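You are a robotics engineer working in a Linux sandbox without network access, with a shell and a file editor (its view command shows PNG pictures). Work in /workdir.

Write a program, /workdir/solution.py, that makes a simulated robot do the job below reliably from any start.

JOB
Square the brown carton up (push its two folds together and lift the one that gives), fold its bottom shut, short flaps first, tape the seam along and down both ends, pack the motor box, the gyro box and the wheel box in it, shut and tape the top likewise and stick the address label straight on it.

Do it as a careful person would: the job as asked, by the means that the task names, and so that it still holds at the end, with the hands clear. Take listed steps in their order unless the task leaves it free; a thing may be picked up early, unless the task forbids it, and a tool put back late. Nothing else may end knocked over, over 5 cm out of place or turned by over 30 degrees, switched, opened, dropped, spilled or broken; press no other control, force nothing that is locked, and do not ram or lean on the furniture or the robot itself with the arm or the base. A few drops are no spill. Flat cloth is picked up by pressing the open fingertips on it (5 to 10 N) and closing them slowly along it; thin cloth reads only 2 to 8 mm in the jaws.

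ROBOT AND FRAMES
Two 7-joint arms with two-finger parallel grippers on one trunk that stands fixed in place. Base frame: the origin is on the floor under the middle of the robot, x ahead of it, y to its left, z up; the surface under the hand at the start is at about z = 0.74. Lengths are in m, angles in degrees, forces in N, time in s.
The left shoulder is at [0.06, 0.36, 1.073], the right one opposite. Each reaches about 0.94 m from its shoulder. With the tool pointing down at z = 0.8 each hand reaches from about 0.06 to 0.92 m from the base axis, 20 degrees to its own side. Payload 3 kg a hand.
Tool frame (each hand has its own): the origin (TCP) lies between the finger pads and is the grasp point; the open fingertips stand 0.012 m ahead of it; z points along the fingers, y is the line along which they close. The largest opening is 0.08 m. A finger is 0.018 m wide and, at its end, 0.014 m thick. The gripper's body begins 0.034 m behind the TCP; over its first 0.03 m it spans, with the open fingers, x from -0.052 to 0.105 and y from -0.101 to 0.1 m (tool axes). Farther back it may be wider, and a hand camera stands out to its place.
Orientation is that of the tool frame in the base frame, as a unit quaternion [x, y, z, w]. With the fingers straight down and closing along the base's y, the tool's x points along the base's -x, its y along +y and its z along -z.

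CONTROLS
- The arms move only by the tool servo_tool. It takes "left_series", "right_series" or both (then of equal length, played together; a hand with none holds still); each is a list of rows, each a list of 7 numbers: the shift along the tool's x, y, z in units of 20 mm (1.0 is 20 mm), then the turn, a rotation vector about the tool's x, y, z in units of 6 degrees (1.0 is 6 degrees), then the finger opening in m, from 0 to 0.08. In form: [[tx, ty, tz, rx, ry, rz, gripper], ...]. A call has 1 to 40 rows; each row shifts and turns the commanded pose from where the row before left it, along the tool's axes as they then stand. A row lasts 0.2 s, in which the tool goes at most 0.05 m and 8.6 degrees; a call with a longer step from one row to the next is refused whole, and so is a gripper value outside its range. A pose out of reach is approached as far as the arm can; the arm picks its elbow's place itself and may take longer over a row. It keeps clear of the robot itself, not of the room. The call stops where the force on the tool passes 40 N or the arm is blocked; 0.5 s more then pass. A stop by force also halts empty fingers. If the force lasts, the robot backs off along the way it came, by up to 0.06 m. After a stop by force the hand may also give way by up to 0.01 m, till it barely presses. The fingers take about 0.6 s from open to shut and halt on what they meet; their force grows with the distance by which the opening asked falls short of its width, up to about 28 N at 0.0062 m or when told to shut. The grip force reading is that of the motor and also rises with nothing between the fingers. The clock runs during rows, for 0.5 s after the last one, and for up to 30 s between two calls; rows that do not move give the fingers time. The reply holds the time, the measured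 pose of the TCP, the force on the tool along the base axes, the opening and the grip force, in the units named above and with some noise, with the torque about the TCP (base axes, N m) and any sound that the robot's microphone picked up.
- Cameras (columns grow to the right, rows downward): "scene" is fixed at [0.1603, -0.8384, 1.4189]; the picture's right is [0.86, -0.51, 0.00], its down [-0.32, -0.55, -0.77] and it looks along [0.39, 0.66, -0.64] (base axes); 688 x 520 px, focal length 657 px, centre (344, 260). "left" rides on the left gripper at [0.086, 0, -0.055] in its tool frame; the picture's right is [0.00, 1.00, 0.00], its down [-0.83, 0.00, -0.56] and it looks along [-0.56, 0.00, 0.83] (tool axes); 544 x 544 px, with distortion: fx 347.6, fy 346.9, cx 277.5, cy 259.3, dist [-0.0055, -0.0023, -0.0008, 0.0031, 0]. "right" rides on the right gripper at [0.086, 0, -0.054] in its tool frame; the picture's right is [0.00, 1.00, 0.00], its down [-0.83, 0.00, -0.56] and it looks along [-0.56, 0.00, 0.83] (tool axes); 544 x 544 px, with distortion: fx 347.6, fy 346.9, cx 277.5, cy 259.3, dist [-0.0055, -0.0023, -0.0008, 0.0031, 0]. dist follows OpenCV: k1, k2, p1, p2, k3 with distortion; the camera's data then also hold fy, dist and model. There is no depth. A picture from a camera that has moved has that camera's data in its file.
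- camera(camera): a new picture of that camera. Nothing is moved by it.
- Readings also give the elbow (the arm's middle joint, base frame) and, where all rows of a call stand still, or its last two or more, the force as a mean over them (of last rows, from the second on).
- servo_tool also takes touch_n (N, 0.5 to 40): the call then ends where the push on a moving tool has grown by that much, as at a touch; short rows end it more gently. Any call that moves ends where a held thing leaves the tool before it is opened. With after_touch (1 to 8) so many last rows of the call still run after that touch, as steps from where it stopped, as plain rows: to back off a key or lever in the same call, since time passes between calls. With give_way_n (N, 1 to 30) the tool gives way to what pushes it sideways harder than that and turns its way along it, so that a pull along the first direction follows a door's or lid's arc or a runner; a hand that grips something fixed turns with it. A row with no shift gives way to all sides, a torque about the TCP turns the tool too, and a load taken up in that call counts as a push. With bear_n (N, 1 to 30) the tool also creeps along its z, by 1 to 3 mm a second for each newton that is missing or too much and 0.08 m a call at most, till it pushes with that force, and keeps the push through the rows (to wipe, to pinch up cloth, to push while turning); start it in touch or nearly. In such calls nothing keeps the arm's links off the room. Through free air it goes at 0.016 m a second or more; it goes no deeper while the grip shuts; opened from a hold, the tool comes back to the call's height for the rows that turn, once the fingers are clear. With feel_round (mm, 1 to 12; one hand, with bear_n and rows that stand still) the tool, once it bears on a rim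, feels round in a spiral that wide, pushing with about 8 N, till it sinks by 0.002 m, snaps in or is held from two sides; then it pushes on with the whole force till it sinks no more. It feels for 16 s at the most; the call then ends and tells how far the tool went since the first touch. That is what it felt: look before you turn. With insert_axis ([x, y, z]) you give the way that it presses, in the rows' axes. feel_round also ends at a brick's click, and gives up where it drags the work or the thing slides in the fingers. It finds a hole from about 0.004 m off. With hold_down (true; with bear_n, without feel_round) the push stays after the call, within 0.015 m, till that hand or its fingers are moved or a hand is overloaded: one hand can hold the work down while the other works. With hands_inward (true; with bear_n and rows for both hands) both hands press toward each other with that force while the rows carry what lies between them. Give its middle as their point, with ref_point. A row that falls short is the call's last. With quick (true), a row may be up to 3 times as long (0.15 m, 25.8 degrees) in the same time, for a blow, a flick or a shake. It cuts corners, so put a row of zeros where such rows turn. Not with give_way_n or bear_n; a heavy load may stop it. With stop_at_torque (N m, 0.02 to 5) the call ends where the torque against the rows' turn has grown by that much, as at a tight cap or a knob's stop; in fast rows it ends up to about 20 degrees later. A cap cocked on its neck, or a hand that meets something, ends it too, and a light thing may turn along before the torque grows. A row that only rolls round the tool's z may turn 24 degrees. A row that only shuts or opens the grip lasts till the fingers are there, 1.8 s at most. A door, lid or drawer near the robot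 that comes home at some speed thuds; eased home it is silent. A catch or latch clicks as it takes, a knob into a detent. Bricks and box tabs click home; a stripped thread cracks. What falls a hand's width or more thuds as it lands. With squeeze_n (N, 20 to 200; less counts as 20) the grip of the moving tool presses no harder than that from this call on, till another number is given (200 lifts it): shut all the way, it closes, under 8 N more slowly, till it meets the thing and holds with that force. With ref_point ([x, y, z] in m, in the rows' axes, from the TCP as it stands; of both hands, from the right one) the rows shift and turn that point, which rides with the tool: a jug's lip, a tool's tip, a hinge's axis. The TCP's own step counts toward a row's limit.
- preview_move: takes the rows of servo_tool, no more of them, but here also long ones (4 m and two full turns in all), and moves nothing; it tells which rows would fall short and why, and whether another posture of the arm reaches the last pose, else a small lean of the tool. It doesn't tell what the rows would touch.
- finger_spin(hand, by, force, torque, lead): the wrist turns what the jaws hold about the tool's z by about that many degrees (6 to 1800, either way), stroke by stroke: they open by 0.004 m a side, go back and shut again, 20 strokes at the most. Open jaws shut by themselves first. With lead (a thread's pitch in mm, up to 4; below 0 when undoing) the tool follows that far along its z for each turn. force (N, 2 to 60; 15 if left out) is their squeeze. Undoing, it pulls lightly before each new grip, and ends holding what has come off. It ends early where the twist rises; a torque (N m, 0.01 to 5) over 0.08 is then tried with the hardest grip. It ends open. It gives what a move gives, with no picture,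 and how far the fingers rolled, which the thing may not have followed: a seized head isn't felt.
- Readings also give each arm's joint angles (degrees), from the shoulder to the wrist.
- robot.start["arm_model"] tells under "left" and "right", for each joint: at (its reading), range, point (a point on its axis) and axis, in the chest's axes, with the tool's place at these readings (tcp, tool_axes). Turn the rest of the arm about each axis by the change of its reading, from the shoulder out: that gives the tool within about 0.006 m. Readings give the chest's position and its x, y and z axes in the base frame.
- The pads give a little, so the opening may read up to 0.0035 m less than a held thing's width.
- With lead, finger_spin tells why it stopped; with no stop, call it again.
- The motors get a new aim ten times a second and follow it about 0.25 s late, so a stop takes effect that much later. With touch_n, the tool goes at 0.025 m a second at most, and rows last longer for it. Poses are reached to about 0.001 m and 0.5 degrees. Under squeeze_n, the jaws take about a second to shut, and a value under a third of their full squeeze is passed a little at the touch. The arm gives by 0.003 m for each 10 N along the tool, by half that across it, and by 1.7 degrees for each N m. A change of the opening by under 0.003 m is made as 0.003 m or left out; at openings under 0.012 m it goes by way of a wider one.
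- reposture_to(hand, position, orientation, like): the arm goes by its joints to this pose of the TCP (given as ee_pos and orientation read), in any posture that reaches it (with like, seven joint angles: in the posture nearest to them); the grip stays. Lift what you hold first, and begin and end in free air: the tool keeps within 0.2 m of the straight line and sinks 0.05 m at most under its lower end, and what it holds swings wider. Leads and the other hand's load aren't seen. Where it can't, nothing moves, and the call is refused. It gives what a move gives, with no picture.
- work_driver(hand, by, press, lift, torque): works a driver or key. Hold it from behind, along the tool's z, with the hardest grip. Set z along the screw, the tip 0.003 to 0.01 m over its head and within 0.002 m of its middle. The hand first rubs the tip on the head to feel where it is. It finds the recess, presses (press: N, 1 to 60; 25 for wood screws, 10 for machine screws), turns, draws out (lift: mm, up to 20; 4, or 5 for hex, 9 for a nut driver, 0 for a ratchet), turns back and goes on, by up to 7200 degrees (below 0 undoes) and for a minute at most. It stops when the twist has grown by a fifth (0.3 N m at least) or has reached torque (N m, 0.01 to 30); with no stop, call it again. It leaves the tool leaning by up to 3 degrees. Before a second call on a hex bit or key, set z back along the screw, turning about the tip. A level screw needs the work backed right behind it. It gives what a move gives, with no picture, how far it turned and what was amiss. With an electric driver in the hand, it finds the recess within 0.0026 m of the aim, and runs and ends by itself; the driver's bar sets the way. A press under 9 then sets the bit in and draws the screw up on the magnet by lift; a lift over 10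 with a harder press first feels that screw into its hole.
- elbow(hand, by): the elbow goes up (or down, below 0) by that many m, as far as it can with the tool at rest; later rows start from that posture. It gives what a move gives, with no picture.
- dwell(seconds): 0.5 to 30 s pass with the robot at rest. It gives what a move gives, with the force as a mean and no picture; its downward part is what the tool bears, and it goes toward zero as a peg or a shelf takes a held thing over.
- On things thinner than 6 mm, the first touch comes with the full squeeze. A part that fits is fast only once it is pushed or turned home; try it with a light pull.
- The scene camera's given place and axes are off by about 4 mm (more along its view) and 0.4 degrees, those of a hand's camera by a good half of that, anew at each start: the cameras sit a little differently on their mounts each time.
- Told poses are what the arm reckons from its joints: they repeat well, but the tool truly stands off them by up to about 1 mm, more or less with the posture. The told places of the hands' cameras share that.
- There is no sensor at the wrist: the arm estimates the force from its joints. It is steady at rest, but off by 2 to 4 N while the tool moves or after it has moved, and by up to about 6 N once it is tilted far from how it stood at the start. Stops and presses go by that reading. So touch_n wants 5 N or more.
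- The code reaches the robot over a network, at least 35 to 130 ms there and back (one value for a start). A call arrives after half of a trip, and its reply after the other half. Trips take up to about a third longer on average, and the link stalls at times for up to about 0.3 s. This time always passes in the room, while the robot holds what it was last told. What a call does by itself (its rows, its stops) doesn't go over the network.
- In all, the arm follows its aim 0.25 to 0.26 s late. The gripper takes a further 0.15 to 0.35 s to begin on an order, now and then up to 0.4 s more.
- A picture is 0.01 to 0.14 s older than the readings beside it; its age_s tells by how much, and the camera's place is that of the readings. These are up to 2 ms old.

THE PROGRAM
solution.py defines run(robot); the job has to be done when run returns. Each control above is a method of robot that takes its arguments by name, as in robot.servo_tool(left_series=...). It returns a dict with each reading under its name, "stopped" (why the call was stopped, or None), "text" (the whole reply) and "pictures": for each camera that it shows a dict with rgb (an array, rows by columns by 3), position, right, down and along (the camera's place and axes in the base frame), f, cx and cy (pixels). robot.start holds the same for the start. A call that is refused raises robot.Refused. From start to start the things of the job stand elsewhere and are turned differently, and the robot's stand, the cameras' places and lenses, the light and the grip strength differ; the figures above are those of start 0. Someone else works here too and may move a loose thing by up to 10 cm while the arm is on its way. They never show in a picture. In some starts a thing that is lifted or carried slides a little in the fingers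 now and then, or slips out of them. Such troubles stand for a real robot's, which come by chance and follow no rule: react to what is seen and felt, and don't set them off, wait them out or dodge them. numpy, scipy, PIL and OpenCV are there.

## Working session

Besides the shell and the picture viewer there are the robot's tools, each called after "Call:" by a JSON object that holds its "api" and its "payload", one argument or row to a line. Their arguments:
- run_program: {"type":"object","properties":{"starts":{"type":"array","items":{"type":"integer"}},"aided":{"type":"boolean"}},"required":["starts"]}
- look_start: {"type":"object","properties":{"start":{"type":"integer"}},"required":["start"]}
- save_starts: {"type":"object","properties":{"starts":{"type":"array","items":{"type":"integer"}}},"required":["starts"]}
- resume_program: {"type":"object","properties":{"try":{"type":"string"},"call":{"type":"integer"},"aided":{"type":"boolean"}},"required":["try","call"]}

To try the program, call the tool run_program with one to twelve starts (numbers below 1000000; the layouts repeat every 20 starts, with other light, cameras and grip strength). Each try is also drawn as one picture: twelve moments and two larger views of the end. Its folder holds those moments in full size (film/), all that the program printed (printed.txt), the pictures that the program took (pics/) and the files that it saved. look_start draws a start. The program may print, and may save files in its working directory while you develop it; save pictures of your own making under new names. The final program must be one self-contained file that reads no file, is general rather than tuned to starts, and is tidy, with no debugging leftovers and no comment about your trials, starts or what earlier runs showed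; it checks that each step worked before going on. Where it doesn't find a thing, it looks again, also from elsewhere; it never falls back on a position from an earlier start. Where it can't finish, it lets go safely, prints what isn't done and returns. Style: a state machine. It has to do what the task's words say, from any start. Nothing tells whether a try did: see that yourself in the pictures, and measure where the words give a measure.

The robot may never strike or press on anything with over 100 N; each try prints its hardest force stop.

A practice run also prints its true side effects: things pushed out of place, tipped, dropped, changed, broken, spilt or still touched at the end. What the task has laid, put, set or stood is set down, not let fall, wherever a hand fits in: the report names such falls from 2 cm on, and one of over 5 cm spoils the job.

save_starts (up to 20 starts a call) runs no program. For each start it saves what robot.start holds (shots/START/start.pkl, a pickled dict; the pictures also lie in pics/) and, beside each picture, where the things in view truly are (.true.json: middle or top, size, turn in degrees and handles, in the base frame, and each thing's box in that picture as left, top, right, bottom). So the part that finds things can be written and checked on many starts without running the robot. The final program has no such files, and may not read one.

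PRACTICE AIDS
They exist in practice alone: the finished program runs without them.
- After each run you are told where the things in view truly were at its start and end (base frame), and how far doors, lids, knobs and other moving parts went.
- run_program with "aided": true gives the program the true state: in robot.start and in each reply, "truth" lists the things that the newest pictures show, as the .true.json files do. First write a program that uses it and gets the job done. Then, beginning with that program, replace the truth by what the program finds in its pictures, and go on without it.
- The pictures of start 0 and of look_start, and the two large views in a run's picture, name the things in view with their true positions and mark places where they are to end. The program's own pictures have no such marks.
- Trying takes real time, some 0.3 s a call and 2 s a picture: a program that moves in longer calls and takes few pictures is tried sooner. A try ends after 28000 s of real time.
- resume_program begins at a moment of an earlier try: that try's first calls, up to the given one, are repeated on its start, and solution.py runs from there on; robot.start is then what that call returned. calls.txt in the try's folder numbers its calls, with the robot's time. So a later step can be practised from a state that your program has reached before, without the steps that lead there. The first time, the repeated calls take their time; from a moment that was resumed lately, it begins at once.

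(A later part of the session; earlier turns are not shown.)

```bash
cd /workdir && cat src/e_room.py
```

```text
# ---------------------------------------------------------------- where there is room

def frame_points(low, high, step=0.016):
    """Points along the edges of a box."""
    lines = [np.linspace(a, b, math.ceil((b - a) / step) + 1) for a, b in zip(low, high)]
    points = np.stack(np.meshgrid(*lines), -1).reshape(-1, 3)
    return points[(np.isclose(points, low) | np.isclose(points, high)).sum(1) >= 2]


def hand_points(opening):
    """The outline of a hand: fingers, palm, motor, camera and wrist."""
    finger = frame_points((-0.009, opening / 2, -0.034), (0.009, opening / 2 + 0.015, 0.012))
    return np.vstack([finger, finger * vec(1, -1, 1),
                      frame_points((-0.019, -0.102, -0.15), (0.019, 0.102, -0.036)),
                      frame_points((-0.052, -0.016, -0.078), (-0.026, 0.016, -0.034)),
                      frame_points((0.067, -0.013, -0.075), (0.105, 0.013, -0.036)),
                      frame_points((-0.042, -0.042, -0.26), (0.042, 0.042, -0.1), 0.04)])


def swept(frame, beats, opening):
    """The outlines of the hands at all those beats."""
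    return np.vstack([(frame @ pose)(hand_points(opening)) for beat in beats for pose in beat.values()])


def underside(*clouds):
    """The lowest of those points in each small square of the table."""
    points = np.vstack(clouds)
    points = points[np.argsort(points[:, 2])]
    return points[np.unique(np.round(points[:, :2] / 0.008), axis=0, return_index=True)[1]]


def footprint(half_x, half_y):
    """Points on the table, closely along a rectangle's rim and more sparsely within."""
    inner = np.meshgrid(span(-half_x, half_x, 0.025), span(-half_y, half_y, 0.025), [TABLE])
    return np.vstack([frame_points((-half_x, -half_y, TABLE), (half_x, half_y, TABLE), 0.01),
                      np.stack(inner, -1).reshape(-1, 3)])


def grid(xs, ys):
    """Shifts on the table, a centimetre apart, within those two ranges."""
    return np.stack(np.meshgrid(*(np.arange(low, high + 0.005, 0.01) for low, high in (xs, ys)), [0]), -1).reshape(-1, 3)


def level(pose):
    return place(*pose.p[:2], 0, pose.yaw)


def between(stops):
    """Poses close together on the way through those stops."""
    return [a.blend(b, share) for a, b in zip(stops, stops[1:])
            for share in span(0, 1, 1 / max(np.linalg.norm(b.p - a.p) / 0.012, a.angle_to(b) / 4, 1))]


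class Block(NamedTuple):
    """An upright prism on the table: a rectangle about the pose, widened by a radius."""
    pose: Pose
    half: tuple
    top: float
    radius: float = 0.0

    def clearance(self, points, shifts=ORIGIN[None]):
        """How near those points come, for each of the shifts."""
        points = points[points[:, 2] < TABLE + self.top + ENOUGH]
        offsets = (points[:, :2] - self.pose.p[:2]) @ self.pose.R[:2, :2]
        x, y = (np.abs(offsets[:, i] + shifts[:, :2] @ self.pose.R[:2, i:i + 1]) - self.half[i] for i in (0, 1))
        aside = np.hypot(np.maximum(x, 0), np.maximum(y, 0)) + np.minimum(np.maximum(x, y), 0) - self.radius
        above = points[:, 2] - TABLE - self.top
        distance = np.hypot(np.maximum(aside, 0), np.maximum(above, 0)) + np.minimum(np.maximum(aside, above), 0)
        return distance.min(1, initial=ENOUGH)


class Plan(NamedTuple):
    way: list
    points: np.ndarray  # all that moves there, in the base frame
    score: float


ENOUGH, SCANT = 0.02, 0.006  # clearances: more than the one is no better, less than the other is a risk
SHIFT_COST = 0.009  # the clearance that it is worth to leave a box where it lies


def worth(clearance):
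    return clearance + 3 * np.minimum(clearance - SCANT, 0)


class Room:
    """What stands on the table, as last seen, and the choice of places for the work."""

    def __init__(self, front, left, leaflet, gun, feeder, boxes):
        self.front, self.left, self.leaflet = front, left, leaflet
        self.gun, self.feeder, self.boxes = gun, feeder, boxes
        self.right = gun.p[1] - 0.07

    def box_blocks(self, but=None):
        return [Block(box, BOXES[name][:2] / 2, BOXES[name][2]) for name, box in self.boxes.items() if name != but]

    def clearance(self, points, shifts=ORIGIN[None], also=()):
        """How near those points come to anything but the boxes, for each of the shifts."""
        gun = self.gun
        blocks = [Block(self.feeder, (0.059, 0.06), 0.075), Block(self.feeder @ place(-0.06, 0, 0), (0.023, 0.03), 0.076),
                  Block(gun @ place(*ROLL), (0, 0), 0.058, ROLL_RADIUS), Block(gun @ place(-0.035, 0, 0), (0.066, 0.012), 0.043),
                  Block(gun @ place(0.11, -0.02, 0), (0.097, 0.026), 0.058),
                  Block(place(0.6, self.right - 0.5, 0), (0.5, 0.5), 0.06), *also]
        facing = self.leaflet.R @ vec(-cos(LEAFLET_LEAN), 0, sin(LEAFLET_LEAN))
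        ahead = ((points - self.leaflet.p) @ facing).min() + shifts @ facing
        return np.min([ahead] + [block.clearance(points, shifts) for block in blocks], 0)

    def on_table(self, points, shifts):
        """How far those points stay from the table's edges, for each of the shifts."""
        return np.minimum(points[:, 0].min() + shifts[:, 0] - self.front, self.left - points[:, 1].max() - shifts[:, 1])

    def judge(self, points, shifts, least, tidying):
        """The worth of the clearance; while tidying, a box in the way counts as the cost of shifting it."""
        least, cost = np.minimum(least, self.clearance(points, shifts)), 0
        for block in self.box_blocks():
            clear = block.clearance(points, shifts)
            shifted = tidying & (clear < SCANT)
            least, cost = np.where(shifted, least, np.minimum(least, clear)), cost + SHIFT_COST * shifted
        return worth(least) - cost

    def places(self, body, feet, shifts, yaws, dislike, tidying, count=1):
        """The best places for a body that stands on those feet."""
        found = []
        for yaw in yaws:
            turn = twist(Z, yaw)
            score = self.judge(turn(body), shifts, self.on_table(turn(feet), shifts), tidying) - dislike(shifts, yaw)
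            found += [(score[i], turn.shifted(shifts[i])) for i in np.argsort(-score)[:max(1, count // 4)]]
        found.sort(key=lambda entry: -entry[0])
        return [Plan([pose], pose(body), score) for score, pose in found[:count]]

    def place_to_square(self, flat, tidying=False):
        """The way of the flat carton to where both hands can get at its folds."""
        flat, sheet = level(flat), footprint(FLAT_LENGTH, FLAT_WIDTH)
        body = underside(sheet, swept(place(0, 0, TABLE), [at_both_folds()], 0.04))
        feet = np.vstack([footprint(FLAT_LENGTH - 0.01, 0.05), footprint(FLAT_LENGTH + 0.025, 0.03)])

        def dislike(shifts, yaw):
            x, y = shifts.T[:2]
            cramped = np.maximum(0.44 + 0.002 * max(-95 - yaw, 0) - x, 0) + np.maximum(x - 0.6, 0) + np.maximum(np.abs(y + 0.21) - 0.11, 0)
            effort = np.linalg.norm(shifts - flat.p, axis=1) + 0.002 * abs(wrap(yaw - flat.yaw))
            return 0.04 * effort + 0.3 * cramped + 4e-5 * max(abs(yaw - TIP_YAW) - 7, 0)

        here, = self.places(body, feet, flat.p[None], [flat.yaw], dislike, tidying)
        plans = [Plan([], here.points, here.score + 0.002)] if -124 < flat.yaw < -36 else []
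        lies_free = self.judge(flat(sheet), ORIGIN[None], SCANT, False)[0]
        for plan in self.places(body, feet, grid((0.42, 0.6), (-0.32, -0.1)), range(-122, -36, 5), dislike, tidying, 40):
            goal = plan.way[0]
            for way in ([goal], [Pose(goal.p, flat.R), goal], [Pose(flat.p, goal.R), goal]):
                trail = np.vstack([pose(sheet) for pose in between([flat, *way])])
                squeeze = self.judge(trail, ORIGIN[None], SCANT, False)[0] - lies_free
                plans.append(Plan(way, underside(plan.points, trail), plan.score + min(squeeze, 0) / 2 - 1e-4 * len(way)))
        return max(plans, key=lambda plan: plan.score)

    def place_to_tip(self, tube, tidying=False):
        """Where the tube is taken from the sides: as it lies, if that will do."""
        tube, sheet = level(tube), footprint(0.1, FLAT_WIDTH)
        body = underside(sheet, swept(place(0, 0, ON_SIDE), [tube_clamp(0), tube_clamp(0.018)], CLAMP_OPENING))
        dislike = lambda shifts, yaw: awkward_tip(shifts, yaw) + 0.02 * np.linalg.norm(shifts - tube.p, axis=1)
        best, = self.places(body, sheet * vec(1, 0.5, 1), grid((0.45, 0.58), (-0.3, -0.06)), (-98, TIP_YAW, -86), dislike, tidying)
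        here, = self.places(body, sheet * vec(1, 0.5, 1), tube.p[None], [tube.yaw], dislike, tidying)
        return here if here.score > best.score - 0.008 else best

    def place_to_stand(self, tidying=False):
        """Where the tube is stood on its top flaps and can be turned round."""
        body = underside(footprint(0.11, 0.08), circle(0.125) + TABLE * Z,
                         swept(place(0, 0, ON_FLAPS) @ twist(X, -90), [tube_clamp(0), tube_clamp(0.018)], CLAMP_OPENING))
        dislike = lambda shifts, yaw: awkward_tip(shifts, yaw) + 0.02 * np.linalg.norm(shifts - WORK_MIDDLE, axis=1)
        return self.places(body, circle(0.115), grid((0.45, 0.58), (-0.31, -0.06)), (-98, TIP_YAW, -86), dislike, tidying)[0]

    def bench(self, end, tidying=False):
        """Where the carton stands while that end is shut and taped."""
        carton = place(0, 0, ON_FLAPS if end == "bottom" else ON_BOTTOM)
        gun = np.vstack([ROLL + circle(ROLL_RADIUS) + side * 0.029 * Z for side in (-1, 1)] + [ROLLER + circle(0.012)])
        clouds = [footprint(0.1, 0.072), (carton @ gun_at(LENGTH + 0.025, LID - TAIL, FAR_LEAN))(gun)]
        if end == "bottom":
            clouds += [circle(0.125) + TABLE * Z,
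                       swept(carton @ twist(Y, 180), [side_clamp(-45, 0), side_clamp(-45, 0.02)], 0.06)]
        else:
            clouds += [swept(carton, [side_clamp(30, 0), side_clamp(30, 0.02), on_long_flaps(-75), in_long_flaps(-85)], 0.06)]
        hand_work = [Block(self.gun, (0.04, 0.102), 0.0)]
        if end == "top":
            hand_work.append(Block(self.feeder @ place(-0.155, -0.015, 0), (0.095, 0.045), 0.0))

        def dislike(shifts, yaw):
            x, y = (shifts - WORK_MIDDLE).T[:2]
            handy = 16 - 115 * x + 55 * y - 180 * y ** 2
            in_the_way = sum(ENOUGH - block.clearance(twist(Z, yaw)(clouds[0]), shifts) for block in hand_work)
            return 0.0012 * np.maximum(np.abs(yaw - handy) - 2, 0) + 0.03 * np.hypot(x, y) + 0.3 * np.maximum(-0.045 - x, 0) + in_the_way

        return self.places(underside(*clouds), footprint(0.11, 0.08), grid((0.45, 0.58), (-0.31, -0.05)), range(-6, 28, 3), dislike, tidying)[0]

    def grasps(self, name, box, carton, shifts=ORIGIN[None]):
        """Both ways round to take that box, each with the hand's clearance for each of the shifts."""
        size, found = BOXES[name], []
        for frame in (box, box @ twist(Z, 180)):
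            hand = place(*frame.p[:2], TABLE + size[2] / 2, frame.yaw) @ box_grip(size)
            clear = self.clearance(underside(hand(hand_points(size[1] + GRASP_SLACK))), shifts,
                                   self.box_blocks(name) + [open_carton(carton)])
            found.append((hand, clear - strain(LEFT, hand.shifted(shifts.mean(0)))))
        return found

    def grasp(self, name, carton):
        hand, clear = max(self.grasps(name, self.boxes[name], carton), key=lambda grasp: grasp[1][0])
        return hand, clear[0]

    def box_in_the_way(self, flat):
        """A box that would hinder the work or cannot be taken where it lies, and how to shift it."""
        square = self.place_to_square(flat, True)
        later = [self.place_to_tip([flat, *square.way][-1] @ TUBE_ON_FLAT, True), self.place_to_stand(True),
                 self.bench("bottom", True), self.bench("top", True)]
        needed, carton = np.vstack([plan.points for plan in later]), later[-1].way[0]
        sheet = level(flat)(footprint(FLAT_LENGTH, FLAT_WIDTH))
        for name, block in zip(self.boxes, self.box_blocks()):
            if (min(block.clearance(needed)[0], self.grasp(name, carton)[1] + 0.002) < SCANT
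                    or block.clearance(square.points)[0] < min(SCANT, block.clearance(sheet)[0] - 0.002)):
                return name, *self.shift_of(name, carton, underside(needed, square.points), Block(flat, (FLAT_LENGTH, FLAT_WIDTH), 0.011))
        return None

    def shift_of(self, name, carton, keep_clear, obstacle):
        """The way to slide a box to where it is out of the way and can be taken, with the touch and opening for it."""
        size, box = BOXES[name], level(self.boxes[name])
        body, blocks = footprint(*size[:2] / 2), self.box_blocks(name) + [obstacle]
        shifts = grid((box.p[0] - 0.16, box.p[0] + 0.16), (box.p[1] - 0.08, box.p[1] + 0.16))
        goals = []
        for by in range(-90, 91, 15):
            turn = twist(Z, box.yaw + by)
            least = np.min([self.clearance(turn(body), shifts, blocks), self.on_table(turn(body), shifts),
                            Block(turn, size[:2] / 2, size[2]).clearance(keep_clear, -shifts),
                            np.maximum(*(clear for _, clear in self.grasps(name, turn, carton, shifts)))], 0)
            score = worth(least) - 0.06 * np.linalg.norm(shifts - box.p, axis=1) - 5e-5 * abs(by)
            goals += [(score[i], turn.shifted(shifts[i])) for i in np.argsort(-score)[:6]]
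        options = []
        lies_free = min(self.clearance(box(body), also=blocks)[0], SCANT)
        for score, goal in goals:
            way = [box, *between([box, goal])]
            trail = self.clearance(np.vstack([pose(body) for pose in way]), also=blocks)[0] - lies_free
            for spin in range(0, 360, 90):
                opening = size[1 - spin // 90 % 2] - 0.032
                touch = Pose(vec(0, 0, TABLE + size[2] + 0.012), turned(Z, spin) @ DOWN)
                hand = np.vstack([(pose @ touch)(hand_points(opening)) for pose in way[::3] + way[-1:]])
                clear = self.clearance(hand, also=blocks)[0] - max(strain(LEFT, pose @ touch) for pose in (box, goal))
                options.append((score + 3 * min(trail, 0) + worth(min(clear, 0.01)) + 0.02 * opening, [box, goal], touch, opening))
        return max(options, key=lambda option: option[0])[1:]


WORK_MIDDLE = vec(0.52, -0.17, 0)
TIP_YAW = -92
TUBE_ON_FLAT = place(-0.03, 0, ON_SIDE - TABLE)


def awkward_tip(shifts, yaw):
    """How much the wrists are cramped when they tip the tube there."""
    x, y = shifts.T[:2]
    outside = np.maximum(0.47 - x, 0) + np.maximum(x - 0.58, 0) + np.maximum(np.abs(y + 0.17) - 0.12, 0)
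    return 0.4 * outside + 0.0015 * np.maximum(np.abs(yaw - TIP_YAW - 35 * (y + 0.19)) - 6, 0)


def strain(hand, pose):
    """A cost, as a loss of clearance, for a wrist far from the middle of its range."""
    angle = abs(wrist_angle(hand, pose)[0] - WRIST_MIDDLE)
    return 1e-5 * angle + 0.002 * max(angle - 135, 0)


def open_carton(carton):
    return Block(carton, (0.102, 0.128), 0.16)
```

```bash
cd /workdir && cat src/f_job.py
```

```text
# ---------------------------------------------------------------- the job

class Roller:
    """Leads the tape gun's roller over the carton and learns from its touch where it truly is."""

    def __init__(self, arms, carton, hold, station):
        self.arms, self.carton, self.hold, self.station = arms, carton, hold, station
        self.offset = ORIGIN

    def go(self, *stations):
        way = [self.carton @ pose.shifted(self.offset) @ self.hold for pose in gun_way(self.station, *stations)]
        self.arms.move({RIGHT: way + way[-1:]})
        self.station = stations[-1]

    def give(self):
        """How far the roller stays behind its aim, in the carton's axes."""
        roller = self.hold.inverse()(ROLLER)
        return (self.arms.pose(RIGHT)(roller) - self.arms.aim[RIGHT](roller)) @ self.carton.R

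    def bear(self, normal):
        """Presses the roller on the face with that normal, neither too lightly nor too hard, and rolls on meanwhile."""
        wanted, share = (0.0048, 1.0) if normal[2] else (0.0065, 0.9)
        for _ in range(5):
            excess = self.give() @ normal - wanted
            if abs(excess) < 0.0013:
                return
            self.offset = self.offset + normal * np.clip(excess / share, -0.006, 0.012)
            self.go(self.station + 0.0015 * vec(-normal[2], normal[0], 0))
        raise Trouble("the roller did not find the carton")

    def clear_corner(self):
        """Raises the roller till the far wall no longer holds it back."""
        for _ in range(5):
            if self.give()[0] < 0.0005:
                return
            self.offset = self.offset + 0.004 * Z
            self.go(self.station)
        raise Trouble("the roller did not get over the edge")


def expect(condition, trouble):
    if not condition:
        raise Trouble(trouble)


def apart(a, b):
    return np.linalg.norm((a.p - b.p)[:2])


class Job:
    """The state machine: each state looks, does one step and returns the next state, which checks that step."""

    def __init__(self, robot):
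        self.robot = robot
        self.arms = Arms(robot)
        self.mount_errors = dict.fromkeys(HANDS, ORIGIN)
        self.attempt = 0
        self.end = "bottom"
        self.shifts = self.drags = self.turns = 0

    # -- looking

    def picture(self, hand):
        reply = self.robot.camera(camera=hand)
        return View(reply["pictures"][hand], self.arms.pose(hand), self.arms.gap(hand)).correct(self.mount_errors[hand])

    def look(self, viewpoints):
        self.arms.travel({hand: within_reach(hand, pose) for hand, pose in viewpoints.items()}, opening=0.08)
        return [self.picture(hand) for hand in viewpoints]

    def seek(self, viewpoints, finder):
        """What the finder sees from the first of a few viewpoints that shows it."""
        for attempt in range(3):
            try:
                return finder(self.look(viewpoints(attempt)))
            except Unseen:
                if attempt == 2:
                    raise

    def see(self, hand, shape, last_seen):
        return self.seek(lambda attempt: {hand: above(last_seen(shape.mark), attempt)},
                         lambda views: find_near(views, shape, last_seen))

    def see_flat(self):
        self.flat = self.seek(lambda attempt: {RIGHT: above(self.flat.p + 0.03 * X, attempt)}, find_flat)
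        return self.flat

    def see_carton(self):
        for _ in range(2):
            guess = self.carton
            self.carton, self.flaps = self.seek(lambda attempt: around(guess, attempt),
                                                lambda views: find_carton(views, guess, self.flaps))
            if apart(guess, self.carton) < 0.04:
                break
        return self.carton

    # -- moving

    def work(self, frame, beats, **options):
        return self.arms.move(at(frame, beats), **options)

    def reach(self, frame, beat, **options):
        self.arms.travel({hand: frame @ pose for hand, pose in beat.items()}, **options)

    def carry(self, frames, beat, **options):
        """Moves a frame through those poses while the hands keep their places in it."""
        self.arms.move({hand: [frame @ pose for frame in frames] for hand, pose in beat.items()}, **options)

    def clamped(self):
        print('   squeeze %.1f'%(1e3*self.arms.squeeze()),self.arms.force(LEFT),self.arms.force(RIGHT))
        expect(self.arms.squeeze() > 0.002, "the carton is not between the hands")

    def slide(self, hand, way, touch):
        """From just above, presses the fingertips on a thing and draws it along; touch is the hand's pose in its frame."""
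        self.carry([way[0].shifted(0.003 * Z)], {hand: touch}, step=0.012)
        self.carry([way[0].shifted(-0.005 * Z)], {hand: touch}, step=0.003)
        self.carry([frame.shifted(-0.005 * Z) for frame in between(way)], {hand: touch})
        self.arms.shift([hand], 0.04 * Z, step=0.015)

    def shift_box(self, name, way, touch, opening):
        self.arms.travel({LEFT: (way[0] @ touch).shifted(0.05 * Z)}, opening=opening)
        find_again([self.picture(LEFT)], box_shape(name), self.room.boxes[name])
        self.slide(LEFT, way, touch)
        self.room.boxes[name] = self.see(LEFT, box_shape(name), way[-1])

    # -- states: making ready

    def survey(self):
        aside = (0, 0.05, -0.05)[self.attempt % 3]
        views = []
        for x, elevation in ((0.45, 84), (0.66, 78)):
            views += self.look({hand: viewpoint(vec(x, y + aside, TABLE), 180, elevation, 0.5)
                                for hand, y in ((LEFT, 0.06), (RIGHT, -0.34))})
        for hand, own in zip(HANDS, (views[0::2], views[1::2])):
            error = find_mount_error(own)
            self.mount_errors[hand] = self.mount_errors[hand] + error
            for view in own:
                view.correct(error)
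        front, left = find_table(views)
        self.flat = find_flat(views)
        self.room = Room(front, left, find_leaflet(views, front), find(views, GUN, WORK_X, (-0.7, -0.2)),
                         find(views, FEEDER, WORK_X, (-0.25, 0.35)),
                         {name: find(views, box_shape(name), WORK_X, (-0.3, 0.35)) for name in BOXES})
        self.arms.park()
        return self.make_room

    def make_room(self):
        shift = self.shifts < 6 and self.room.box_in_the_way(self.flat)
        if not shift:
            self.arms.park([LEFT])
            return self.place_flat
        self.shifts += 1
        self.shift_box(*shift)
        return self.make_room

    def place_flat(self):
        flat = self.see_flat()
        way = [level(flat), *self.room.place_to_square(flat).way]
        if apart(flat, way[-1]) < 0.004 and flat.angle_to(way[-1]) < 2 or self.drags == 6:
            return self.square_up
        self.drags += 1
        touch = Pose(vec(0, 0, TABLE + 0.023), turned(Z, -way[0].blend(way[-1], 0.5).yaw) @ DOWN)
        self.arms.travel({RIGHT: (way[0] @ touch).shifted(0.05 * Z)}, opening=0.08)
        last = way[-1].p - way[-2].p
        beyond = place(*(way[-1].p + last * 0.003 / max(np.linalg.norm(last), 0.003)),
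                       way[-1].yaw + np.clip(wrap(way[-1].yaw - way[0].yaw), -3, 3))
        self.slide(RIGHT, way + [beyond], touch)
        self.flat = way[-1].shifted(TABLE * Z)
        return self.place_flat

    # -- states: squaring the carton and standing it up

    def square_up(self):
        arms, flat = self.arms, self.flat
        self.reach(flat.shifted(0.05 * Z), at_both_folds(), opening=0.04)
        self.picture(LEFT)
        self.work(flat, [at_both_folds()], step=0.02)
        self.work(flat, [{LEFT: backstop(-0.007)}], step=0.002, touch_n=6)
        floor = (flat.inverse() @ arms.aim[LEFT]).p[2] - backstop().p[2] + 0.0003
        self.work(flat, [{LEFT: backstop(floor), RIGHT: at_fold(0.138, 0.0082)}], step=0.004)
        for stretch in ((2, 48, 2), (48, 58, 1), (58, 68, 1), (68, 98, 2)):
            beats = [{LEFT: backstop(floor + rise), RIGHT: at_fold(x, z)} for x, z, rise in map(opening_arc, span(*stretch))]
            try:
                self.work(flat, beats)
            except Trouble:
                self.work(flat, beats, step=0.002)
        away = (-0.02 * X, -0.03 * X + 0.08 * Z, -0.08 * X + 0.22 * Z)
        self.work(flat, [{LEFT: beats[-1][LEFT].shifted(by)} for by in away])
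        self.work(flat, [{RIGHT: at_fold(*opening_arc(angle)[:2])} for angle in span(98, 130, 2)])
        arms.dwell(10)
        self.work(flat, [{RIGHT: at_fold(*opening_arc(angle)[:2])} for angle in span(130, 90, 5)])
        arms.shift([RIGHT], flat.R @ vec(0.02, 0, 0.05), step=0.01)
        self.tube = flat @ TUBE_ON_FLAT
        return self.place_tube

    def see_tube(self):
        guess = self.tube
        self.tube, shear = self.seek(lambda attempt: around(guess, attempt), lambda views: find_tube(views, guess))
        expect(abs(shear) < 12, "the carton is not square")
        return self.tube

    def place_tube(self):
        tube = self.see_tube()
        goal = self.room.place_to_tip(tube).way[0].shifted(ON_SIDE * Z)
        if apart(tube, goal) < 0.004 and tube.angle_to(goal) < 2:
            return self.stand_up
        self.arms.park()
        self.reach(tube, tube_hold(0.025, 0.06), opening=HOLD_OPENING)
        self.work(tube, [tube_hold(0.015)], step=0.02)
        self.work(tube, [tube_hold(-0.004)], step=0.004)
        self.clamped()
        self.carry(between([tube, tube.shifted(0.09 * Z), goal.shifted(0.09 * Z)]), tube_hold(-0.004))
        self.clamped()
        self.work(goal, [tube_hold(-0.004, 0.012)], step=0.012)
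        self.work(goal, [tube_hold(-0.004)], step=0.004)
        self.work(goal, [tube_hold(0.015)], step=0.006)
        self.work(goal, [tube_hold(0.025, 0.06)])
        self.tube = goal
        self.see_tube()
        return self.stand_up

    def stand_up(self):
        tube, goal = self.tube, self.room.place_to_stand().way[0].shifted(ON_FLAPS * Z)
        self.arms.park()
        self.reach(tube.shifted(0.1 * Z), tube_clamp(0.03), opening=CLAMP_OPENING)
        self.work(tube, [tube_clamp(0.018)], step=0.025)
        self.work(tube, [tube_clamp(-0.004)], step=0.004)
        lifted, stood = tube.shifted(0.12 * Z), goal @ twist(X, -90)
        self.work(lifted, [tube_clamp(-0.004)], step=0.012)
        self.clamped()
        self.carry([lifted.blend(goal.shifted(0.08 * Z), share) @ twist(X, -90 * share) for share in span(0, 1, 1 / 18)],
                   tube_clamp(-0.004))
        self.clamped()
        self.work(stood.shifted(0.015 * Z), [tube_clamp(-0.004)], step=0.015)
        self.work(stood, [tube_clamp(-0.004)], step=0.005)
        self.work(stood, [tube_clamp(0.018)], step=0.006)
        self.work(stood.shifted(0.15 * Z), [tube_clamp(0.05)])
        self.arms.park()
        self.carton, self.flaps = goal @ twist(Z, 180), dict.fromkeys(FLAPS, 0)
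        return self.turn_to_bench

    def turn_to_bench(self):
        arms, carton = self.arms, self.see_carton()
        if not self.turns:
            self.bench = self.room.bench("bottom").way[0].shifted(ON_FLAPS * Z)
        if apart(carton, self.bench) < 0.012 and carton.angle_to(self.bench) < 5 or self.turns == 3:
            return self.fold_short_flaps
        self.turns += 1
        arms.travel({LEFT: PARK[LEFT], RIGHT: carton @ flap_pinch(0.06)}, opening=0.04)
        self.work(carton, [{RIGHT: flap_pinch()}], step=0.02)
        arms.grip(RIGHT, 0)
        self.carry([carton, *between([carton, self.bench])], {RIGHT: flap_pinch(0.012)})
        self.work(self.bench, [{RIGHT: flap_pinch()}], step=0.004)
        arms.grip(RIGHT, 0.025)
        self.work(self.bench, [{RIGHT: flap_pinch(0.07)}])
        self.carton = self.bench
        return self.turn_to_bench

    # -- states: shutting an end

    def folded(self, *flaps):
        return all(self.flaps[flap] > 25 for flap in flaps)

    def fold_short_flaps(self):
        arms, carton = self.arms, self.carton
        arms.park()
        arms.reposture(RIGHT, within_reach(RIGHT, carton @ on_short_flaps(-0.018, 0.19)[RIGHT]), ELBOW_OUT)
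        self.reach(carton, on_short_flaps(-0.018, 0.1), opening=SHORT_OPENING)
        self.work(carton, [on_short_flaps(-0.016, 0.042)], step=0.02)
        way = [(0.03, 0.042), (0.03, -0.007)]
        if self.end == "bottom":
            way += [(0.026, -0.022), (0.02, -0.03), (0.014, -0.034)]
        self.work(carton, [on_short_flaps(*stop) for stop in way], step=0.005)
        arms.dwell(6)
        self.work(carton, [on_short_flaps(*stop) for stop in way[::-1]], step=0.008)
        self.work(carton, [on_short_flaps(0.03, 0.055), on_short_flaps(-0.01, 0.1)])
        arms.travel({LEFT: PARK[LEFT]})
        self.flaps.update(far=60, near=60)
        self.see_carton()
        expect(self.folded("far", "near"), "a short flap stayed up")
        return self.fold_long_flaps

    def fold_long_flaps(self):
        arms, carton = self.arms, self.carton
        first = min(self.flaps["left"], self.flaps["right"], 0) - 14
        arms.park()
        if self.end == "bottom":
            self.reach(carton, on_long_flaps(first, 0.07), opening=0.06)
            self.work(carton, [on_long_flaps(first)], step=0.02)
            self.work(carton, [on_long_flaps(angle) for angle in span(first, 55, 5)])
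        else:
            self.reach(carton, {LEFT: on_both_short_flaps(0.09), RIGHT: on_long_flaps(first, 0.08)[RIGHT].shifted(-0.01 * Y)}, opening=0.08)
            self.work(carton, [{LEFT: on_both_short_flaps(-0.004), RIGHT: on_long_flaps(first)[RIGHT]}], step=0.008)
            self.work(carton, [{RIGHT: on_long_flaps(angle)[RIGHT]} for angle in span(first, 55, 5)])
            way = [on_both_short_flaps(0.09).shifted(0.02 * Y), on_long_flaps(first - 6, 0.08)[LEFT].shifted(0.01 * Y), on_long_flaps(first - 6)[LEFT]]
            self.work(carton, [{LEFT: pose} for pose in way], step=0.015)
            self.work(carton, [{LEFT: on_long_flaps(angle)[LEFT]} for angle in span(first - 6, 55, 5)])
        self.work(carton, [on_long_flaps(angle) for angle in span(55, 92, 5)])
        arms.dwell(4)
        self.work(carton, [on_long_flaps(angle) for angle in span(92, 30, 10)] + [on_long_flaps(25, 0.08)])
        self.flaps.update(left=50, right=50)
        self.see_carton()
        expect(self.folded(*FLAPS), "a long flap stayed up")
        return self.take_gun

    # -- states: taping an end

    def take_gun(self):
        arms, carton = self.arms, self.carton
        arms.park()
        self.room.gun = self.see(RIGHT, GUN, self.room.gun)
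        arms.travel({LEFT: carton @ across_seam(0.08), RIGHT: (self.room.gun @ GUN_GRIP).shifted(0.07 * Z)}, opening=0.06)
        self.room.gun = find_again([self.picture(RIGHT)], GUN, self.room.gun)
        arms.move({LEFT: [carton @ across_seam(-0.012)], RIGHT: [self.room.gun @ GUN_GRIP]}, step=0.006)
        arms.grip(RIGHT, 0)
        expect(0.017 < arms.gap(RIGHT) < 0.027, "the tape gun was missed")
        arms.shift([RIGHT], 0.05 * Z, step=0.02)
        self.hold = GUN_GRIP
        return self.tape

    def tape(self):
        arms, carton = self.arms, self.carton
        end, top = LENGTH + BOARD, LID
        self.picture(RIGHT)
        arms.travel({RIGHT: (carton @ gun_at(end - 0.02, top + 0.07, 0) @ self.hold).shifted(-0.18 * carton.R[:, 1])}, height=1.1)
        start = (end + 0.03, top + 0.06, 10)
        arms.move({RIGHT: [carton @ gun_at(*start) @ self.hold]}, step=0.03)
        self.picture(RIGHT)
        roller = Roller(arms, carton, self.hold, start)
        roller.go((end + 0.025, top - TAIL - 0.006, FAR_LEAN), (end + 0.005, top - TAIL, FAR_LEAN))
        roller.bear(X)
        roller.go((end + 0.005, top - 0.003, FAR_LEAN), (end + 0.005, top + 0.013, FAR_LEAN))
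        roller.clear_corner()
        roller.go((end - 0.002, top + 0.013, FAR_LEAN), (end - 0.005, top + 0.0065, FAR_LEAN))
        roller.bear(Z)
        roller.go((end - 0.075, top + 0.0065, FAR_LEAN))
        self.work(carton, [{LEFT: across_seam(0.05)}], step=0.015)
        way = [across_seam(0.05).shifted(0.1 * Y), beside_seam(0.04).shifted(0.04 * Y), beside_seam(0.01)]
        self.work(carton, [{LEFT: pose} for pose in way], opening=0.08)
        self.work(carton, [{LEFT: beside_seam(-0.009)}], step=0.005)
        roller.go((-0.03, top + 0.007, -10), (-end + 0.025, top + 0.0055, -38), (-end + 0.012, top + 0.0055, -46))
        roller.bear(Z)
        roller.go((-end + 0.002, top + 0.0055, -50), (-end - 0.007, top + 0.009, -55), (-end - 0.013, top + 0.002, -55),
                  (-end - 0.011, top - 0.006, -55), (-end - 0.004, top - 0.012, -55))
        roller.bear(-X)
        arms.heard = ""
        roller.go((-end - 0.004, top - TAIL + 0.004, -55))
        for lean in range(-47, -29, 4):
            roller.go((-end - 0.004, top - TAIL - 0.0004 * (lean + 47), lean))
            if "snap" in arms.heard:
                break
        roller.go((-end - 0.03, top - TAIL, -35), (-end - 0.035, top + 0.05, -20), (-end, top + 0.08, 0))
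        self.work(carton, [{LEFT: beside_seam(0.05)}])
        return self.put_gun_back

    def put_gun_back(self):
        arms = self.arms
        hand = self.room.gun @ self.hold
        arms.shift([RIGHT], vec(0.1, -0.15, 0))
        arms.travel({RIGHT: hand.shifted(0.06 * Z)}, height=1.1)
        self.picture(RIGHT)
        arms.move({RIGHT: [hand]}, step=0.008)
        arms.grip(RIGHT, 0.05)
        arms.shift([RIGHT], 0.08 * Z)
        arms.park()
        return self.check_tape

    def check_tape(self):
        self.flaps = dict.fromkeys(FLAPS, 90)
        self.see_carton()
        self.look(facing_ends(self.carton))
        return self.turn_over if self.end == "bottom" else self.take_label

    # -- states: packing

    def turn_over(self):
        arms, upright = self.arms, self.carton @ twist(Y, 180)
        goal = self.room.bench("top").way[0].shifted(ON_BOTTOM * Z)
        arms.park()
        arms.reposture(LEFT, upright.shifted(0.17 * Z) @ side_clamp(-25, 0.05)[LEFT], WRIST_ACROSS); joints(self)
        self.reach(upright.shifted(0.07 * Z), side_clamp(-30, 0.04), opening=0.06, height=0); joints(self)
        self.work(upright, [side_clamp(-45, 0.02)], step=0.02); joints(self)
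        self.work(upright, [side_clamp(-45, -0.006)], step=0.004)
        lifted, high = self.carton.shifted(0.1 * Z), place(0.53, -0.17, 0.985, 10)
        self.carry([pose @ twist(Y, 180) for pose in (lifted, high)], side_clamp(-45, -0.006), step=0.015)
        self.clamped()
        self.work(high @ twist(Y, 180), [side_clamp(lean, -0.006) for lean in span(-45, -1, 5)])
        joints(self); self.carry([high @ twist(Y, angle) for angle in span(-180, 0, 6)], side_clamp(-1, -0.006)); joints(self)
        self.work(high, [side_clamp(lean, -0.006) for lean in span(0, 30, 5)])
        self.clamped()
        self.carry([goal.shifted(rise * Z) for rise in (0.13, 0.02)], side_clamp(30, -0.006), step=0.015)
        self.work(goal, [side_clamp(30, -0.006)], step=0.004)
        self.work(goal, [side_clamp(30, 0.02)], step=0.006); joints(self)
        self.work(goal.shifted(0.16 * Z), [side_clamp(30, 0.06)])
        self.carton, self.flaps, self.end = goal, dict.fromkeys(FLAPS, 0), "top"
        arms.park()
        return self.splay

    def splay(self):
        arms, carton = self.arms, self.see_carton()
        arms.park()
        self.reach(carton, in_long_flaps(16, 0.05), opening=0.06)
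        self.work(carton, [in_long_flaps(16)], step=0.01)
        self.work(carton, [in_long_flaps(angle) for angle in span(16, -85, 6)])
        arms.dwell(5)
        self.work(carton, [in_long_flaps(angle) for angle in span(-85, -15, 10)] + [in_long_flaps(-15, 0.07)])
        self.flaps.update(left=-47, right=-47)
        self.see_carton()
        expect(max(self.flaps["left"], self.flaps["right"]) < -25, "a long flap did not stay open")
        arms.park()
        return self.pack

    def pack(self):
        arms, room, carton = self.arms, self.room, self.carton
        name = next(iter(room.boxes))
        size, shape = BOXES[name], box_shape(name)
        end, height = PACKING[name]
        room.boxes[name] = self.see(LEFT, shape, room.boxes[name])
        hand, _ = room.grasp(name, carton)
        arms.travel({LEFT: hand.shifted(0.06 * Z)}, opening=size[1] + GRASP_SLACK)
        room.boxes[name] = find_again([self.picture(LEFT)], shape, room.boxes[name])
        hand, _ = room.grasp(name, carton)
        arms.move({LEFT: [hand.shifted(0.03 * Z), hand]}, step=0.012)
        arms.grip(LEFT, 0)
        expect(abs(arms.gap(LEFT) - size[1] + 0.002) < 0.005, f"the {name} was missed")
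        arms.travel({LEFT: carton @ in_carton(end, 0.17)}, height=1.0)
        self.picture(LEFT)
        self.work(carton, [{LEFT: in_carton(end, 0.06)}], step=0.02)
        self.work(carton, [{LEFT: in_carton(end, height)}], step=0.005)
        arms.grip(LEFT, size[1] + 0.006)
        self.work(carton, [{LEFT: in_carton(end, 0.16)}], step=0.02)
        self.picture(LEFT)
        del room.boxes[name]
        if room.boxes:
            return self.pack
        self.see_carton()
        return self.fold_short_flaps

    # -- states: the label

    def take_label(self):
        arms = self.arms
        arms.park()
        self.room.feeder = self.see(LEFT, FEEDER, self.room.feeder)
        label = self.room.feeder @ LABEL_ON_FEEDER
        arms.travel({LEFT: label @ on_label(-0.075, 0.05, 38)}, opening=0.06)
        self.picture(LEFT)
        self.work(label, [{LEFT: on_label(-0.065, 0.018, 38)}], step=0.015)
        self.work(label, [{LEFT: on_label(-0.031, 0.018, 38)}], step=0.006)
        arms.grip(LEFT, 0)
        self.work(label, [{LEFT: on_label(-0.028, 0.045, 38)}, {LEFT: on_label(-0.02, 0.09, 38)}], step=0.006)
        self.picture(LEFT)
        return self.stick_label

    def stick_label(self):
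        arms = self.arms
        spot = self.carton @ place(0, 0.032, LID)
        arms.travel({LEFT: spot @ on_label(-0.011, 0.09, 42)}, height=1.0)
        self.picture(LEFT)
        way = ((-0.011, 0.063, 42), (-0.021, 0.05, 45), (-0.028, 0.035, 49), (-0.0314, 0.021, 52))
        self.work(spot, [{LEFT: on_label(*stop)} for stop in way], step=0.004)
        arms.travel({RIGHT: spot @ label_press(0.06, 0.05, 35)}, opening=0.02, height=1.0)
        self.work(spot, [{RIGHT: label_press(0.03, 0.012, 35)}], step=0.01)
        self.work(spot, [{RIGHT: label_press(0.03, -0.004, 35)}], step=0.004)
        arms.grip(LEFT, 0.008)
        self.work(spot, [{LEFT: on_label(-0.045, 0.024, 52)}, {LEFT: on_label(-0.07, 0.03, 52)}], step=0.004)
        self.work(spot, [{LEFT: on_label(-0.12, 0.09, 52)}], step=0.02)
        self.work(spot, [{RIGHT: label_press(0.03, 0.03, 35)}], step=0.01)
        arms.park([LEFT])
        return self.press_label

    def press_label(self):
        spot = self.carton @ place(0, 0.032, LID)
        self.work(spot, [{RIGHT: label_press(0.033, 0.03)}])
        for x in (0.033, 0.011, -0.011, -0.033):
            self.work(spot, [{RIGHT: label_press(x, z)} for z in (0.012, -0.004, -0.004, 0.012)], step=0.006)
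        self.arms.park()
        self.see_carton()
        self.look({RIGHT: above(spot.p)})
        self.arms.park()
        return None


PACKING = {"motor box": (-1, -0.002), "gyro box": (-1, 0.021), "wheel box": (1, -0.002)}
```

```bash
cd /workdir && cat dev/harness.py dev/truth.py dev/ctruth.py dev/env.py dev/build.sh dev/from.sh dev/tails.sh dev/last.sh dev/show.py; ls runs | tail -20
```

```text
# ================= dev harness
import pickle, glob, builtins, sys, os, traceback, time as _time
np.set_printoptions(suppress=True,linewidth=200,precision=4)
_log=open('log.txt','w')
def print(*a,**k): builtins.print(*a,file=_log,flush=True)
class Spy:
    def __init__(s,r): s.r=r; s.start=r.start; s.n=0; s.state=''; s.T={}
    def __getattr__(s,k):
        f=getattr(s.r,k)
        if not callable(f) or k=='preview_move': return f
        def g(*a,**kw):
            s.n+=1; r=f(*a,**kw); s.reply=r
            if k=='camera':
                T={t['name'].replace('brown carton','C').strip():t for t in r.get('truth',[]) if 'centre' in t}
                pic=r['pictures'][kw['camera']]
                if getattr(s,'keep',True):
                    os.makedirs('data',exist_ok=True)
                    c=kw['camera']; A=s.job.arms; s.T.update(T); s.last=T
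                    pickle.dump(dict(T=T,state=s.state,cam=c,hand=tuple(A.pose(c)) if c in HANDS else None,gap=A.gap(c) if c in HANDS else 0,err=s.job.mount_errors.get(c),carton=tuple(getattr(s.job,'carton',())),pic={k:v for k,v in pic.items() if k!='rgb'},png=cv2.imencode('.png',pic['rgb'])[1]),open('data/%03d_%s_%s.pkl'%(s.n,s.state,kw['camera']),'wb'))
            else:
                extra=[l for l in r['text'].split('\n') if ('out of reach' in l or 'itself' in l)]
                if r['stopped'] and 'changed by' not in r['stopped']: print('   STOP',s.n,r['stopped'][:300])
                snd=[r[k] for k in r if 'heard' in k and r[k]]
                if snd and getattr(s,'sounds',True): print('   SOUND',s.n,snd)
                if extra: print('   NOTE',s.n,str(extra)[:300])
            return r
        return g
def tline(T):
    s=''
    for n,t in sorted(T.items()):
        if n.startswith('C ') and 'now' in t and abs(t['now'])>1.6 and n not in('C back wall',) and not(n=='C right wall' and 'C left wall' in T): s+=' %s=%g'%(''.join(w[0] for w in n.split()[1:]),t['now'])
    if 'C' in T: s+=' | C %s yaw %s tilt %s'%(T['C']['centre'],T['C']['yaw'],T['C']['tilt'])
    return s
def peek(job,*cams,tag=''):
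    L=job.arms.reading; f=lambda v,n:' '.join('%.*f'%(n,x) for x in v); T={}
    job.robot.keep=False
    for c in (cams or ('left','right')):
        if c: T.update({t['name'].replace('brown carton','C').strip():t for t in job.robot.camera(camera=c).get('truth',[]) if 'centre' in t})
    job.robot.keep=True
    print('  %d t=%.0f %s'%(job.robot.n,L['time_s'],tag),*['%s[%s] F[%s] g%.1f j4=%.0f|'%(h[0],f(L[h+'_ee_pos'],3),f(L[h+'_ft_force'],0),1000*L[h+'_finger_gap'],L[h+'_joint angles'][3]) for h in HANDS],*[L[k] for k in L if 'heard' in k],tline(T))
    return T
def joints(job):
    L=job.arms.reading
    for h in HANDS: print('     ',h[0],np.round(L[h+'_joint angles']).astype(int),'elbow',np.round(L[h+'_elbow'],2))
def plain(o):
    if isinstance(o,Pose): return ('__pose__',o.p,o.R)
    if isinstance(o,dict): return {k:plain(v) for k,v in o.items()}
    if type(o) in(list,tuple): return type(o)(plain(v) for v in o)
    if type(o).__name__ in('Room',): return ('__obj__',type(o).__name__,plain(o.__dict__))
    return o
def unplain(o):
    if type(o) is tuple and len(o)==3 and isinstance(o[0],str):
        if o[0]=='__pose__': return Pose(o[1],o[2])
        if o[0]=='__obj__': x=object.__new__(globals()[o[1]]); x.__dict__.update(unplain(o[2])); return x
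    if isinstance(o,dict): return {k:unplain(v) for k,v in o.items()}
    if type(o) in(list,tuple): return type(o)(unplain(v) for v in o)
    return o
def mark(job,name):
    L=job.arms.reading
    if name not in('tape',): job.arms.dwell(0.5); L=job.arms.reading
    pickle.dump(dict(t=L['time_s'],p=np.r_[L['left_ee_pos'],L['right_ee_pos']],state=name,n=job.robot.n,
        job=plain({k:v for k,v in job.__dict__.items() if k not in('robot','arms') and not callable(v) or isinstance(v,Pose)}),arms=plain(dict(aim=job.arms.aim,opening=job.arms.opening))),open('ck_%03d_%s.pkl'%(job.robot.n,name),'wb'))
    print('==',name,'call',job.robot.n,'t=%.0f'%L['time_s']); job.robot.state=name
def resume(job):
    st=job.robot.start
    if st['time_s']==0: return None
    key=np.r_[st['left_ee_pos'],st['right_ee_pos']]
    for f in sorted(glob.glob('/workdir/runs/*/ck_*_*.pkl'),reverse=True):
        c=pickle.load(open(f,'rb'))
        if 'job' in c and abs(c['t']-st['time_s'])<0.35 and np.abs(c['p']-key).max()<0.0015:
            job.__dict__.update(unplain(c['job'])); job.arms.__dict__.update(unplain(c['arms'])); job.robot.n=c['n']; print('resumed',f); job.robot.state=c['state']
            return getattr(job,c['state'])
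    raise RuntimeError('no checkpoint')

SPY=[None]
def _wrap(name,report):
    f=globals()[name]
    def g(*a,**k):
        try: r=f(*a,**k)
        except Trouble as e: print('   %s: %s'%(name,e),{k:np.round(v,2) for k,v in QUAL.items() if k!='leaf'}); QUAL.clear(); raise
        T={}
        for v in a[0]: T.update(getattr(v,'T',{}))
        try: print('   %d %s'%(SPY[0].n,report(r,T,*a)))
        except Exception as e: print('   %d %s'%(SPY[0].n,name),'(no truth)',r if name=='' else '',{k:np.round(v,2) for k,v in QUAL.items() if k!='leaf'})
        QUAL.clear(); return r
    globals()[name]=g
def _shape(P,T,views,shape,*a):
    n=shape.name
    if n=='carton': t=T['C']; Q=place(*t['centre'][:2],TABLE,t['yaw'])@place(0.069,0,0)
    elif n=='tape gun': t=T['red tape gun']; Q=place(*t['centre'][:2],GUN_HEIGHT,t['yaw'])@place(-0.0523,-0.0173,0)
    elif n=='label feeder': t=T['address label']; Q=place(*t['centre'][:2],0.815,t['yaw']+90)@place(0.038,0,0)
    else: t=T[n]; Q=place(*t['centre'],t['yaw'])
    return '%s at %.3f %.3f %.0f err %s q%.2f'%(n,*P.p[:2],P.yaw,perr(P,Q,shape.period),QUAL[n])
def _tube(r,T,*a):
    Q,sh=true_tube(T); return 'tube at %.3f %.3f %.0f err %s shear %.1f (%.1f) q%.2f'%(*r[0].p[:2],r[0].yaw,perr(r[0],Q),r[1],sh,QUAL['tube'])
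def _carton(r,T,*a):
    Q,fl=true_carton(T,r[0]); return 'carton at %.3f %.3f %.0f err %s flaps %s (%s) sh %s q%.2f'%(*r[0].p[:2],r[0].yaw,perr(r[0],Q),*[' '.join('%.0f'%x for x in d.values()) for d in(r[1],fl)],T.get('C left wall',{}).get('now'),QUAL['carton'])
_wrap('fit_shape',_shape); _wrap('find_tube',_tube); _wrap('find_carton',_carton)
_picture=Job.picture
def picture(self,hand):
    v=_picture(self,hand); v.T=self.robot.last; return v
Job.picture=picture
_go=Roller.go
def go(self,*st):
    _go(self,*st); A=self.arms
    if VERB: print('   roller',A.robot.n,np.round(vec(*self.station)*[1e3,1e3,1]),'give',np.round(1e3*self.give(),1),'off',np.round(1e3*self.offset,1),np.round(A.force(RIGHT)@self.carton.R),A.gap(RIGHT))
Roller.go=go
VERB=False
def run(robot):
    job=Job(Spy(robot)); SPY[0]=job.robot; job.robot.job=job; state=resume(job); first=state is not None; state=state or job.survey
    stop=open('/workdir/dev/stop').read().split()
    while state:
        if not first: mark(job,state.__name__)
        if state.__name__ in stop and not first: break
        first=False
        try: state=state()
        except Exception as e:
            print('FAIL',traceback.format_exc()[-700:]); peek(job,'scene','left','right'); joints(job); break
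    print('end',job.robot.n,job.arms.reading['time_s'])
def middle(T):
    for a,b in(('C','C back wall'),('C left wall','C right wall')):
        if a in T and b in T: return (vec(*T[a]['centre'])+vec(*T[b]['centre']))/2
def true_tube(T): return place(*middle(T)[:2],ON_SIDE,T['C']['yaw']),90-T['C left wall']['now']
def true_carton(T,guess):
    c=middle(T)
    yaw=T['C']['yaw'] if 'C' in T else heading(vec(*T['C left wall']['centre'])-vec(*T['C right wall']['centre']))
    P=place(*c[:2],guess.p[2],guess.yaw+wrap(yaw-guess.yaw,180)); flaps=dict(far=0,near=0,left=0,right=0)
    for n,t in T.items():
        if n.endswith('flap'):
            q=P.inverse()(t['centre'])
            if ('bottom' in n)==(guess.p[2]>0.82): flaps[('left' if q[1]>0 else 'right') if n.split()[1] in('front','back') else ('far' if q[0]>0 else 'near')]=t['now']
    return P,flaps
def perr(P,T,period=360):
    d=T.inverse()(P.p)*1e3; return '%5.1f %5.1f %5.1f'%(d[0],d[1],wrap(P.yaw-T.yaw,period))
import sys,glob,os; sys.path.insert(0,'/workdir/dev')
exec(''.join(open('/workdir/src/'+f).read() for f in ('a_base.py','b_arms.py','c_moves.py','d_eyes.py','e_room.py')))
from data import load,sheet
from lay import truth
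exec(open('/workdir/dev/scene.py').read())
np.set_printoptions(suppress=True,precision=3,linewidth=200)
def files(s,pat='survey'): return sorted(glob.glob('/workdir/runs/04[678]_start%d/data/*%s*.pkl'%(20+s,pat)))
def view(d):
    if isinstance(d,str): d=load(d)
    p=d['pic']; H=Pose(*d['hand']) if 'hand' in d else Pose(vec(*p['position']),np.column_stack([p[a] for a in('right','down','along')]))@CAMERA.inverse()
    v=View(p,H,d.get('gap',0.08)); v.T=d['T']; v.cam=d['cam']; return v
def views(s,pat='survey'):
    E={h:find_mount_error([view(f) for f in files(s)+files(s,'near') if f.endswith(h+'.pkl')]) for h in HANDS}
    return [v.correct(E[v.cam]) for v in [view(f) for f in files(s,pat) if 'scene' not in f]]
exec(open('/workdir/dev/ctruth.py').read())
def overlay(v,parts):
    im=v.rgb.astype(np.uint8).copy()
    for p in parts: cv2.polylines(im,[cv2.convexHull(v.pixels(p).astype(np.int32))],True,(0,255,0),1)
    return im
def rviews(run,n):
    """views of the pictures with call numbers n"""
    out=[]
    for k in n:
        f,=glob.glob('/workdir/runs/%s/data/%03d_*.pkl'%(run,k)); d=load(f); v=view(d)
        if d.get('err') is not None: v.correct(d['err'])
        v.carton=Pose(*d['carton']) if d.get('carton') else None; out.append(v)
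    return out
import pickle
def unplain(o):
    if type(o) is tuple and len(o)==3 and isinstance(o[0],str):
        if o[0]=='__pose__': return Pose(o[1],o[2])
        if o[0]=='__obj__': x=object.__new__(globals()[o[1]]); x.__dict__.update(unplain(o[2])); return x
    if isinstance(o,dict): return {k:unplain(v) for k,v in o.items()}
    if type(o) in(list,tuple): return type(o)(unplain(v) for v in o)
    return o
def ck(run,n): return unplain(pickle.load(open(glob.glob('/workdir/runs/%s/ck_%03d_*.pkl'%(run,n))[0],'rb'))['job'])
#!/bin/bash
cd /workdir; echo "$@" > dev/stop
cat src/a_base.py src/b_arms.py src/c_moves.py src/d_eyes.py src/e_room.py src/f_job.py dev/harness.py dev/ctruth.py dev/truth.py dev/extra.py > solution.py; python3 -m py_compile solution.py
#!/bin/bash
# usage: from.sh run state [exclude]
for D in /workdir/runs/$1*; do echo "#### $(basename $D)"; sed -n "/== $2/,\$p" $D/log.txt | grep -Ev '^ +(File|\^|~|try|return|raise|self\.|state|arms\.)|^$|^FAIL' | grep -Ev "${3:-^zzz}" | sed 's/(the readings are.*//; s/approached as far as the arm can//;s/(1 is at the shoulder)//' | cut -c1-170; done
#!/bin/bash
# usage: tails.sh run n
for D in /workdir/runs/$1*; do echo "#### $(basename $D)"; grep -Ev '^ +(File|\^|~|try|return|raise|self.move|state)|^$|^FAIL' $D/log.txt | sed 's/(the readings are.*//' | tail -${2:-8} | cut -c1-190; done
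#!/bin/bash
# usage: last.sh cols scale pattern range
D=$(ls -d /workdir/runs/* | tail -1)
cut -c1-260 $D/log.txt
[ -n "$1" ] && python3 /workdir/dev/mont.py /workdir/tmp/m.png $1 $2 $(ls $D/pics/*$3.png | grep -v /000_ | sed -n "${4:-1,99}p")
import sys,glob; sys.path.insert(0,'/workdir/dev')
from data import load,sheet
run,cols,scale=sys.argv[1],int(sys.argv[2]),float(sys.argv[3]); fs=[]
for a in sys.argv[4:]:
    r=run
    if ':' in a: r,a=a.split(':')
    fs+=sorted(glob.glob('/workdir/runs/%s*/data/%s*.pkl'%(r,('%03d_'%int(a)) if a.isdigit() else '*'+a)))
sheet([load(f)['pic']['rgb'] for f in fs],cols,scale,names=[f.split('/')[-3][-2:]+' '+f.split('/')[-1][:-4] for f in fs])
055_start22
055_start23
055_start24
055_start29
056_start20
056_start21
056_start22
056_start23
056_start24
056_start29
057_start20
058_start20
058_start22
058_start24
058_start29
059_start20
059_start22
059_start29
060_start29
061_start29
```

```bash
cd /workdir && bash dev/build.sh
```

```text
(no output)
```

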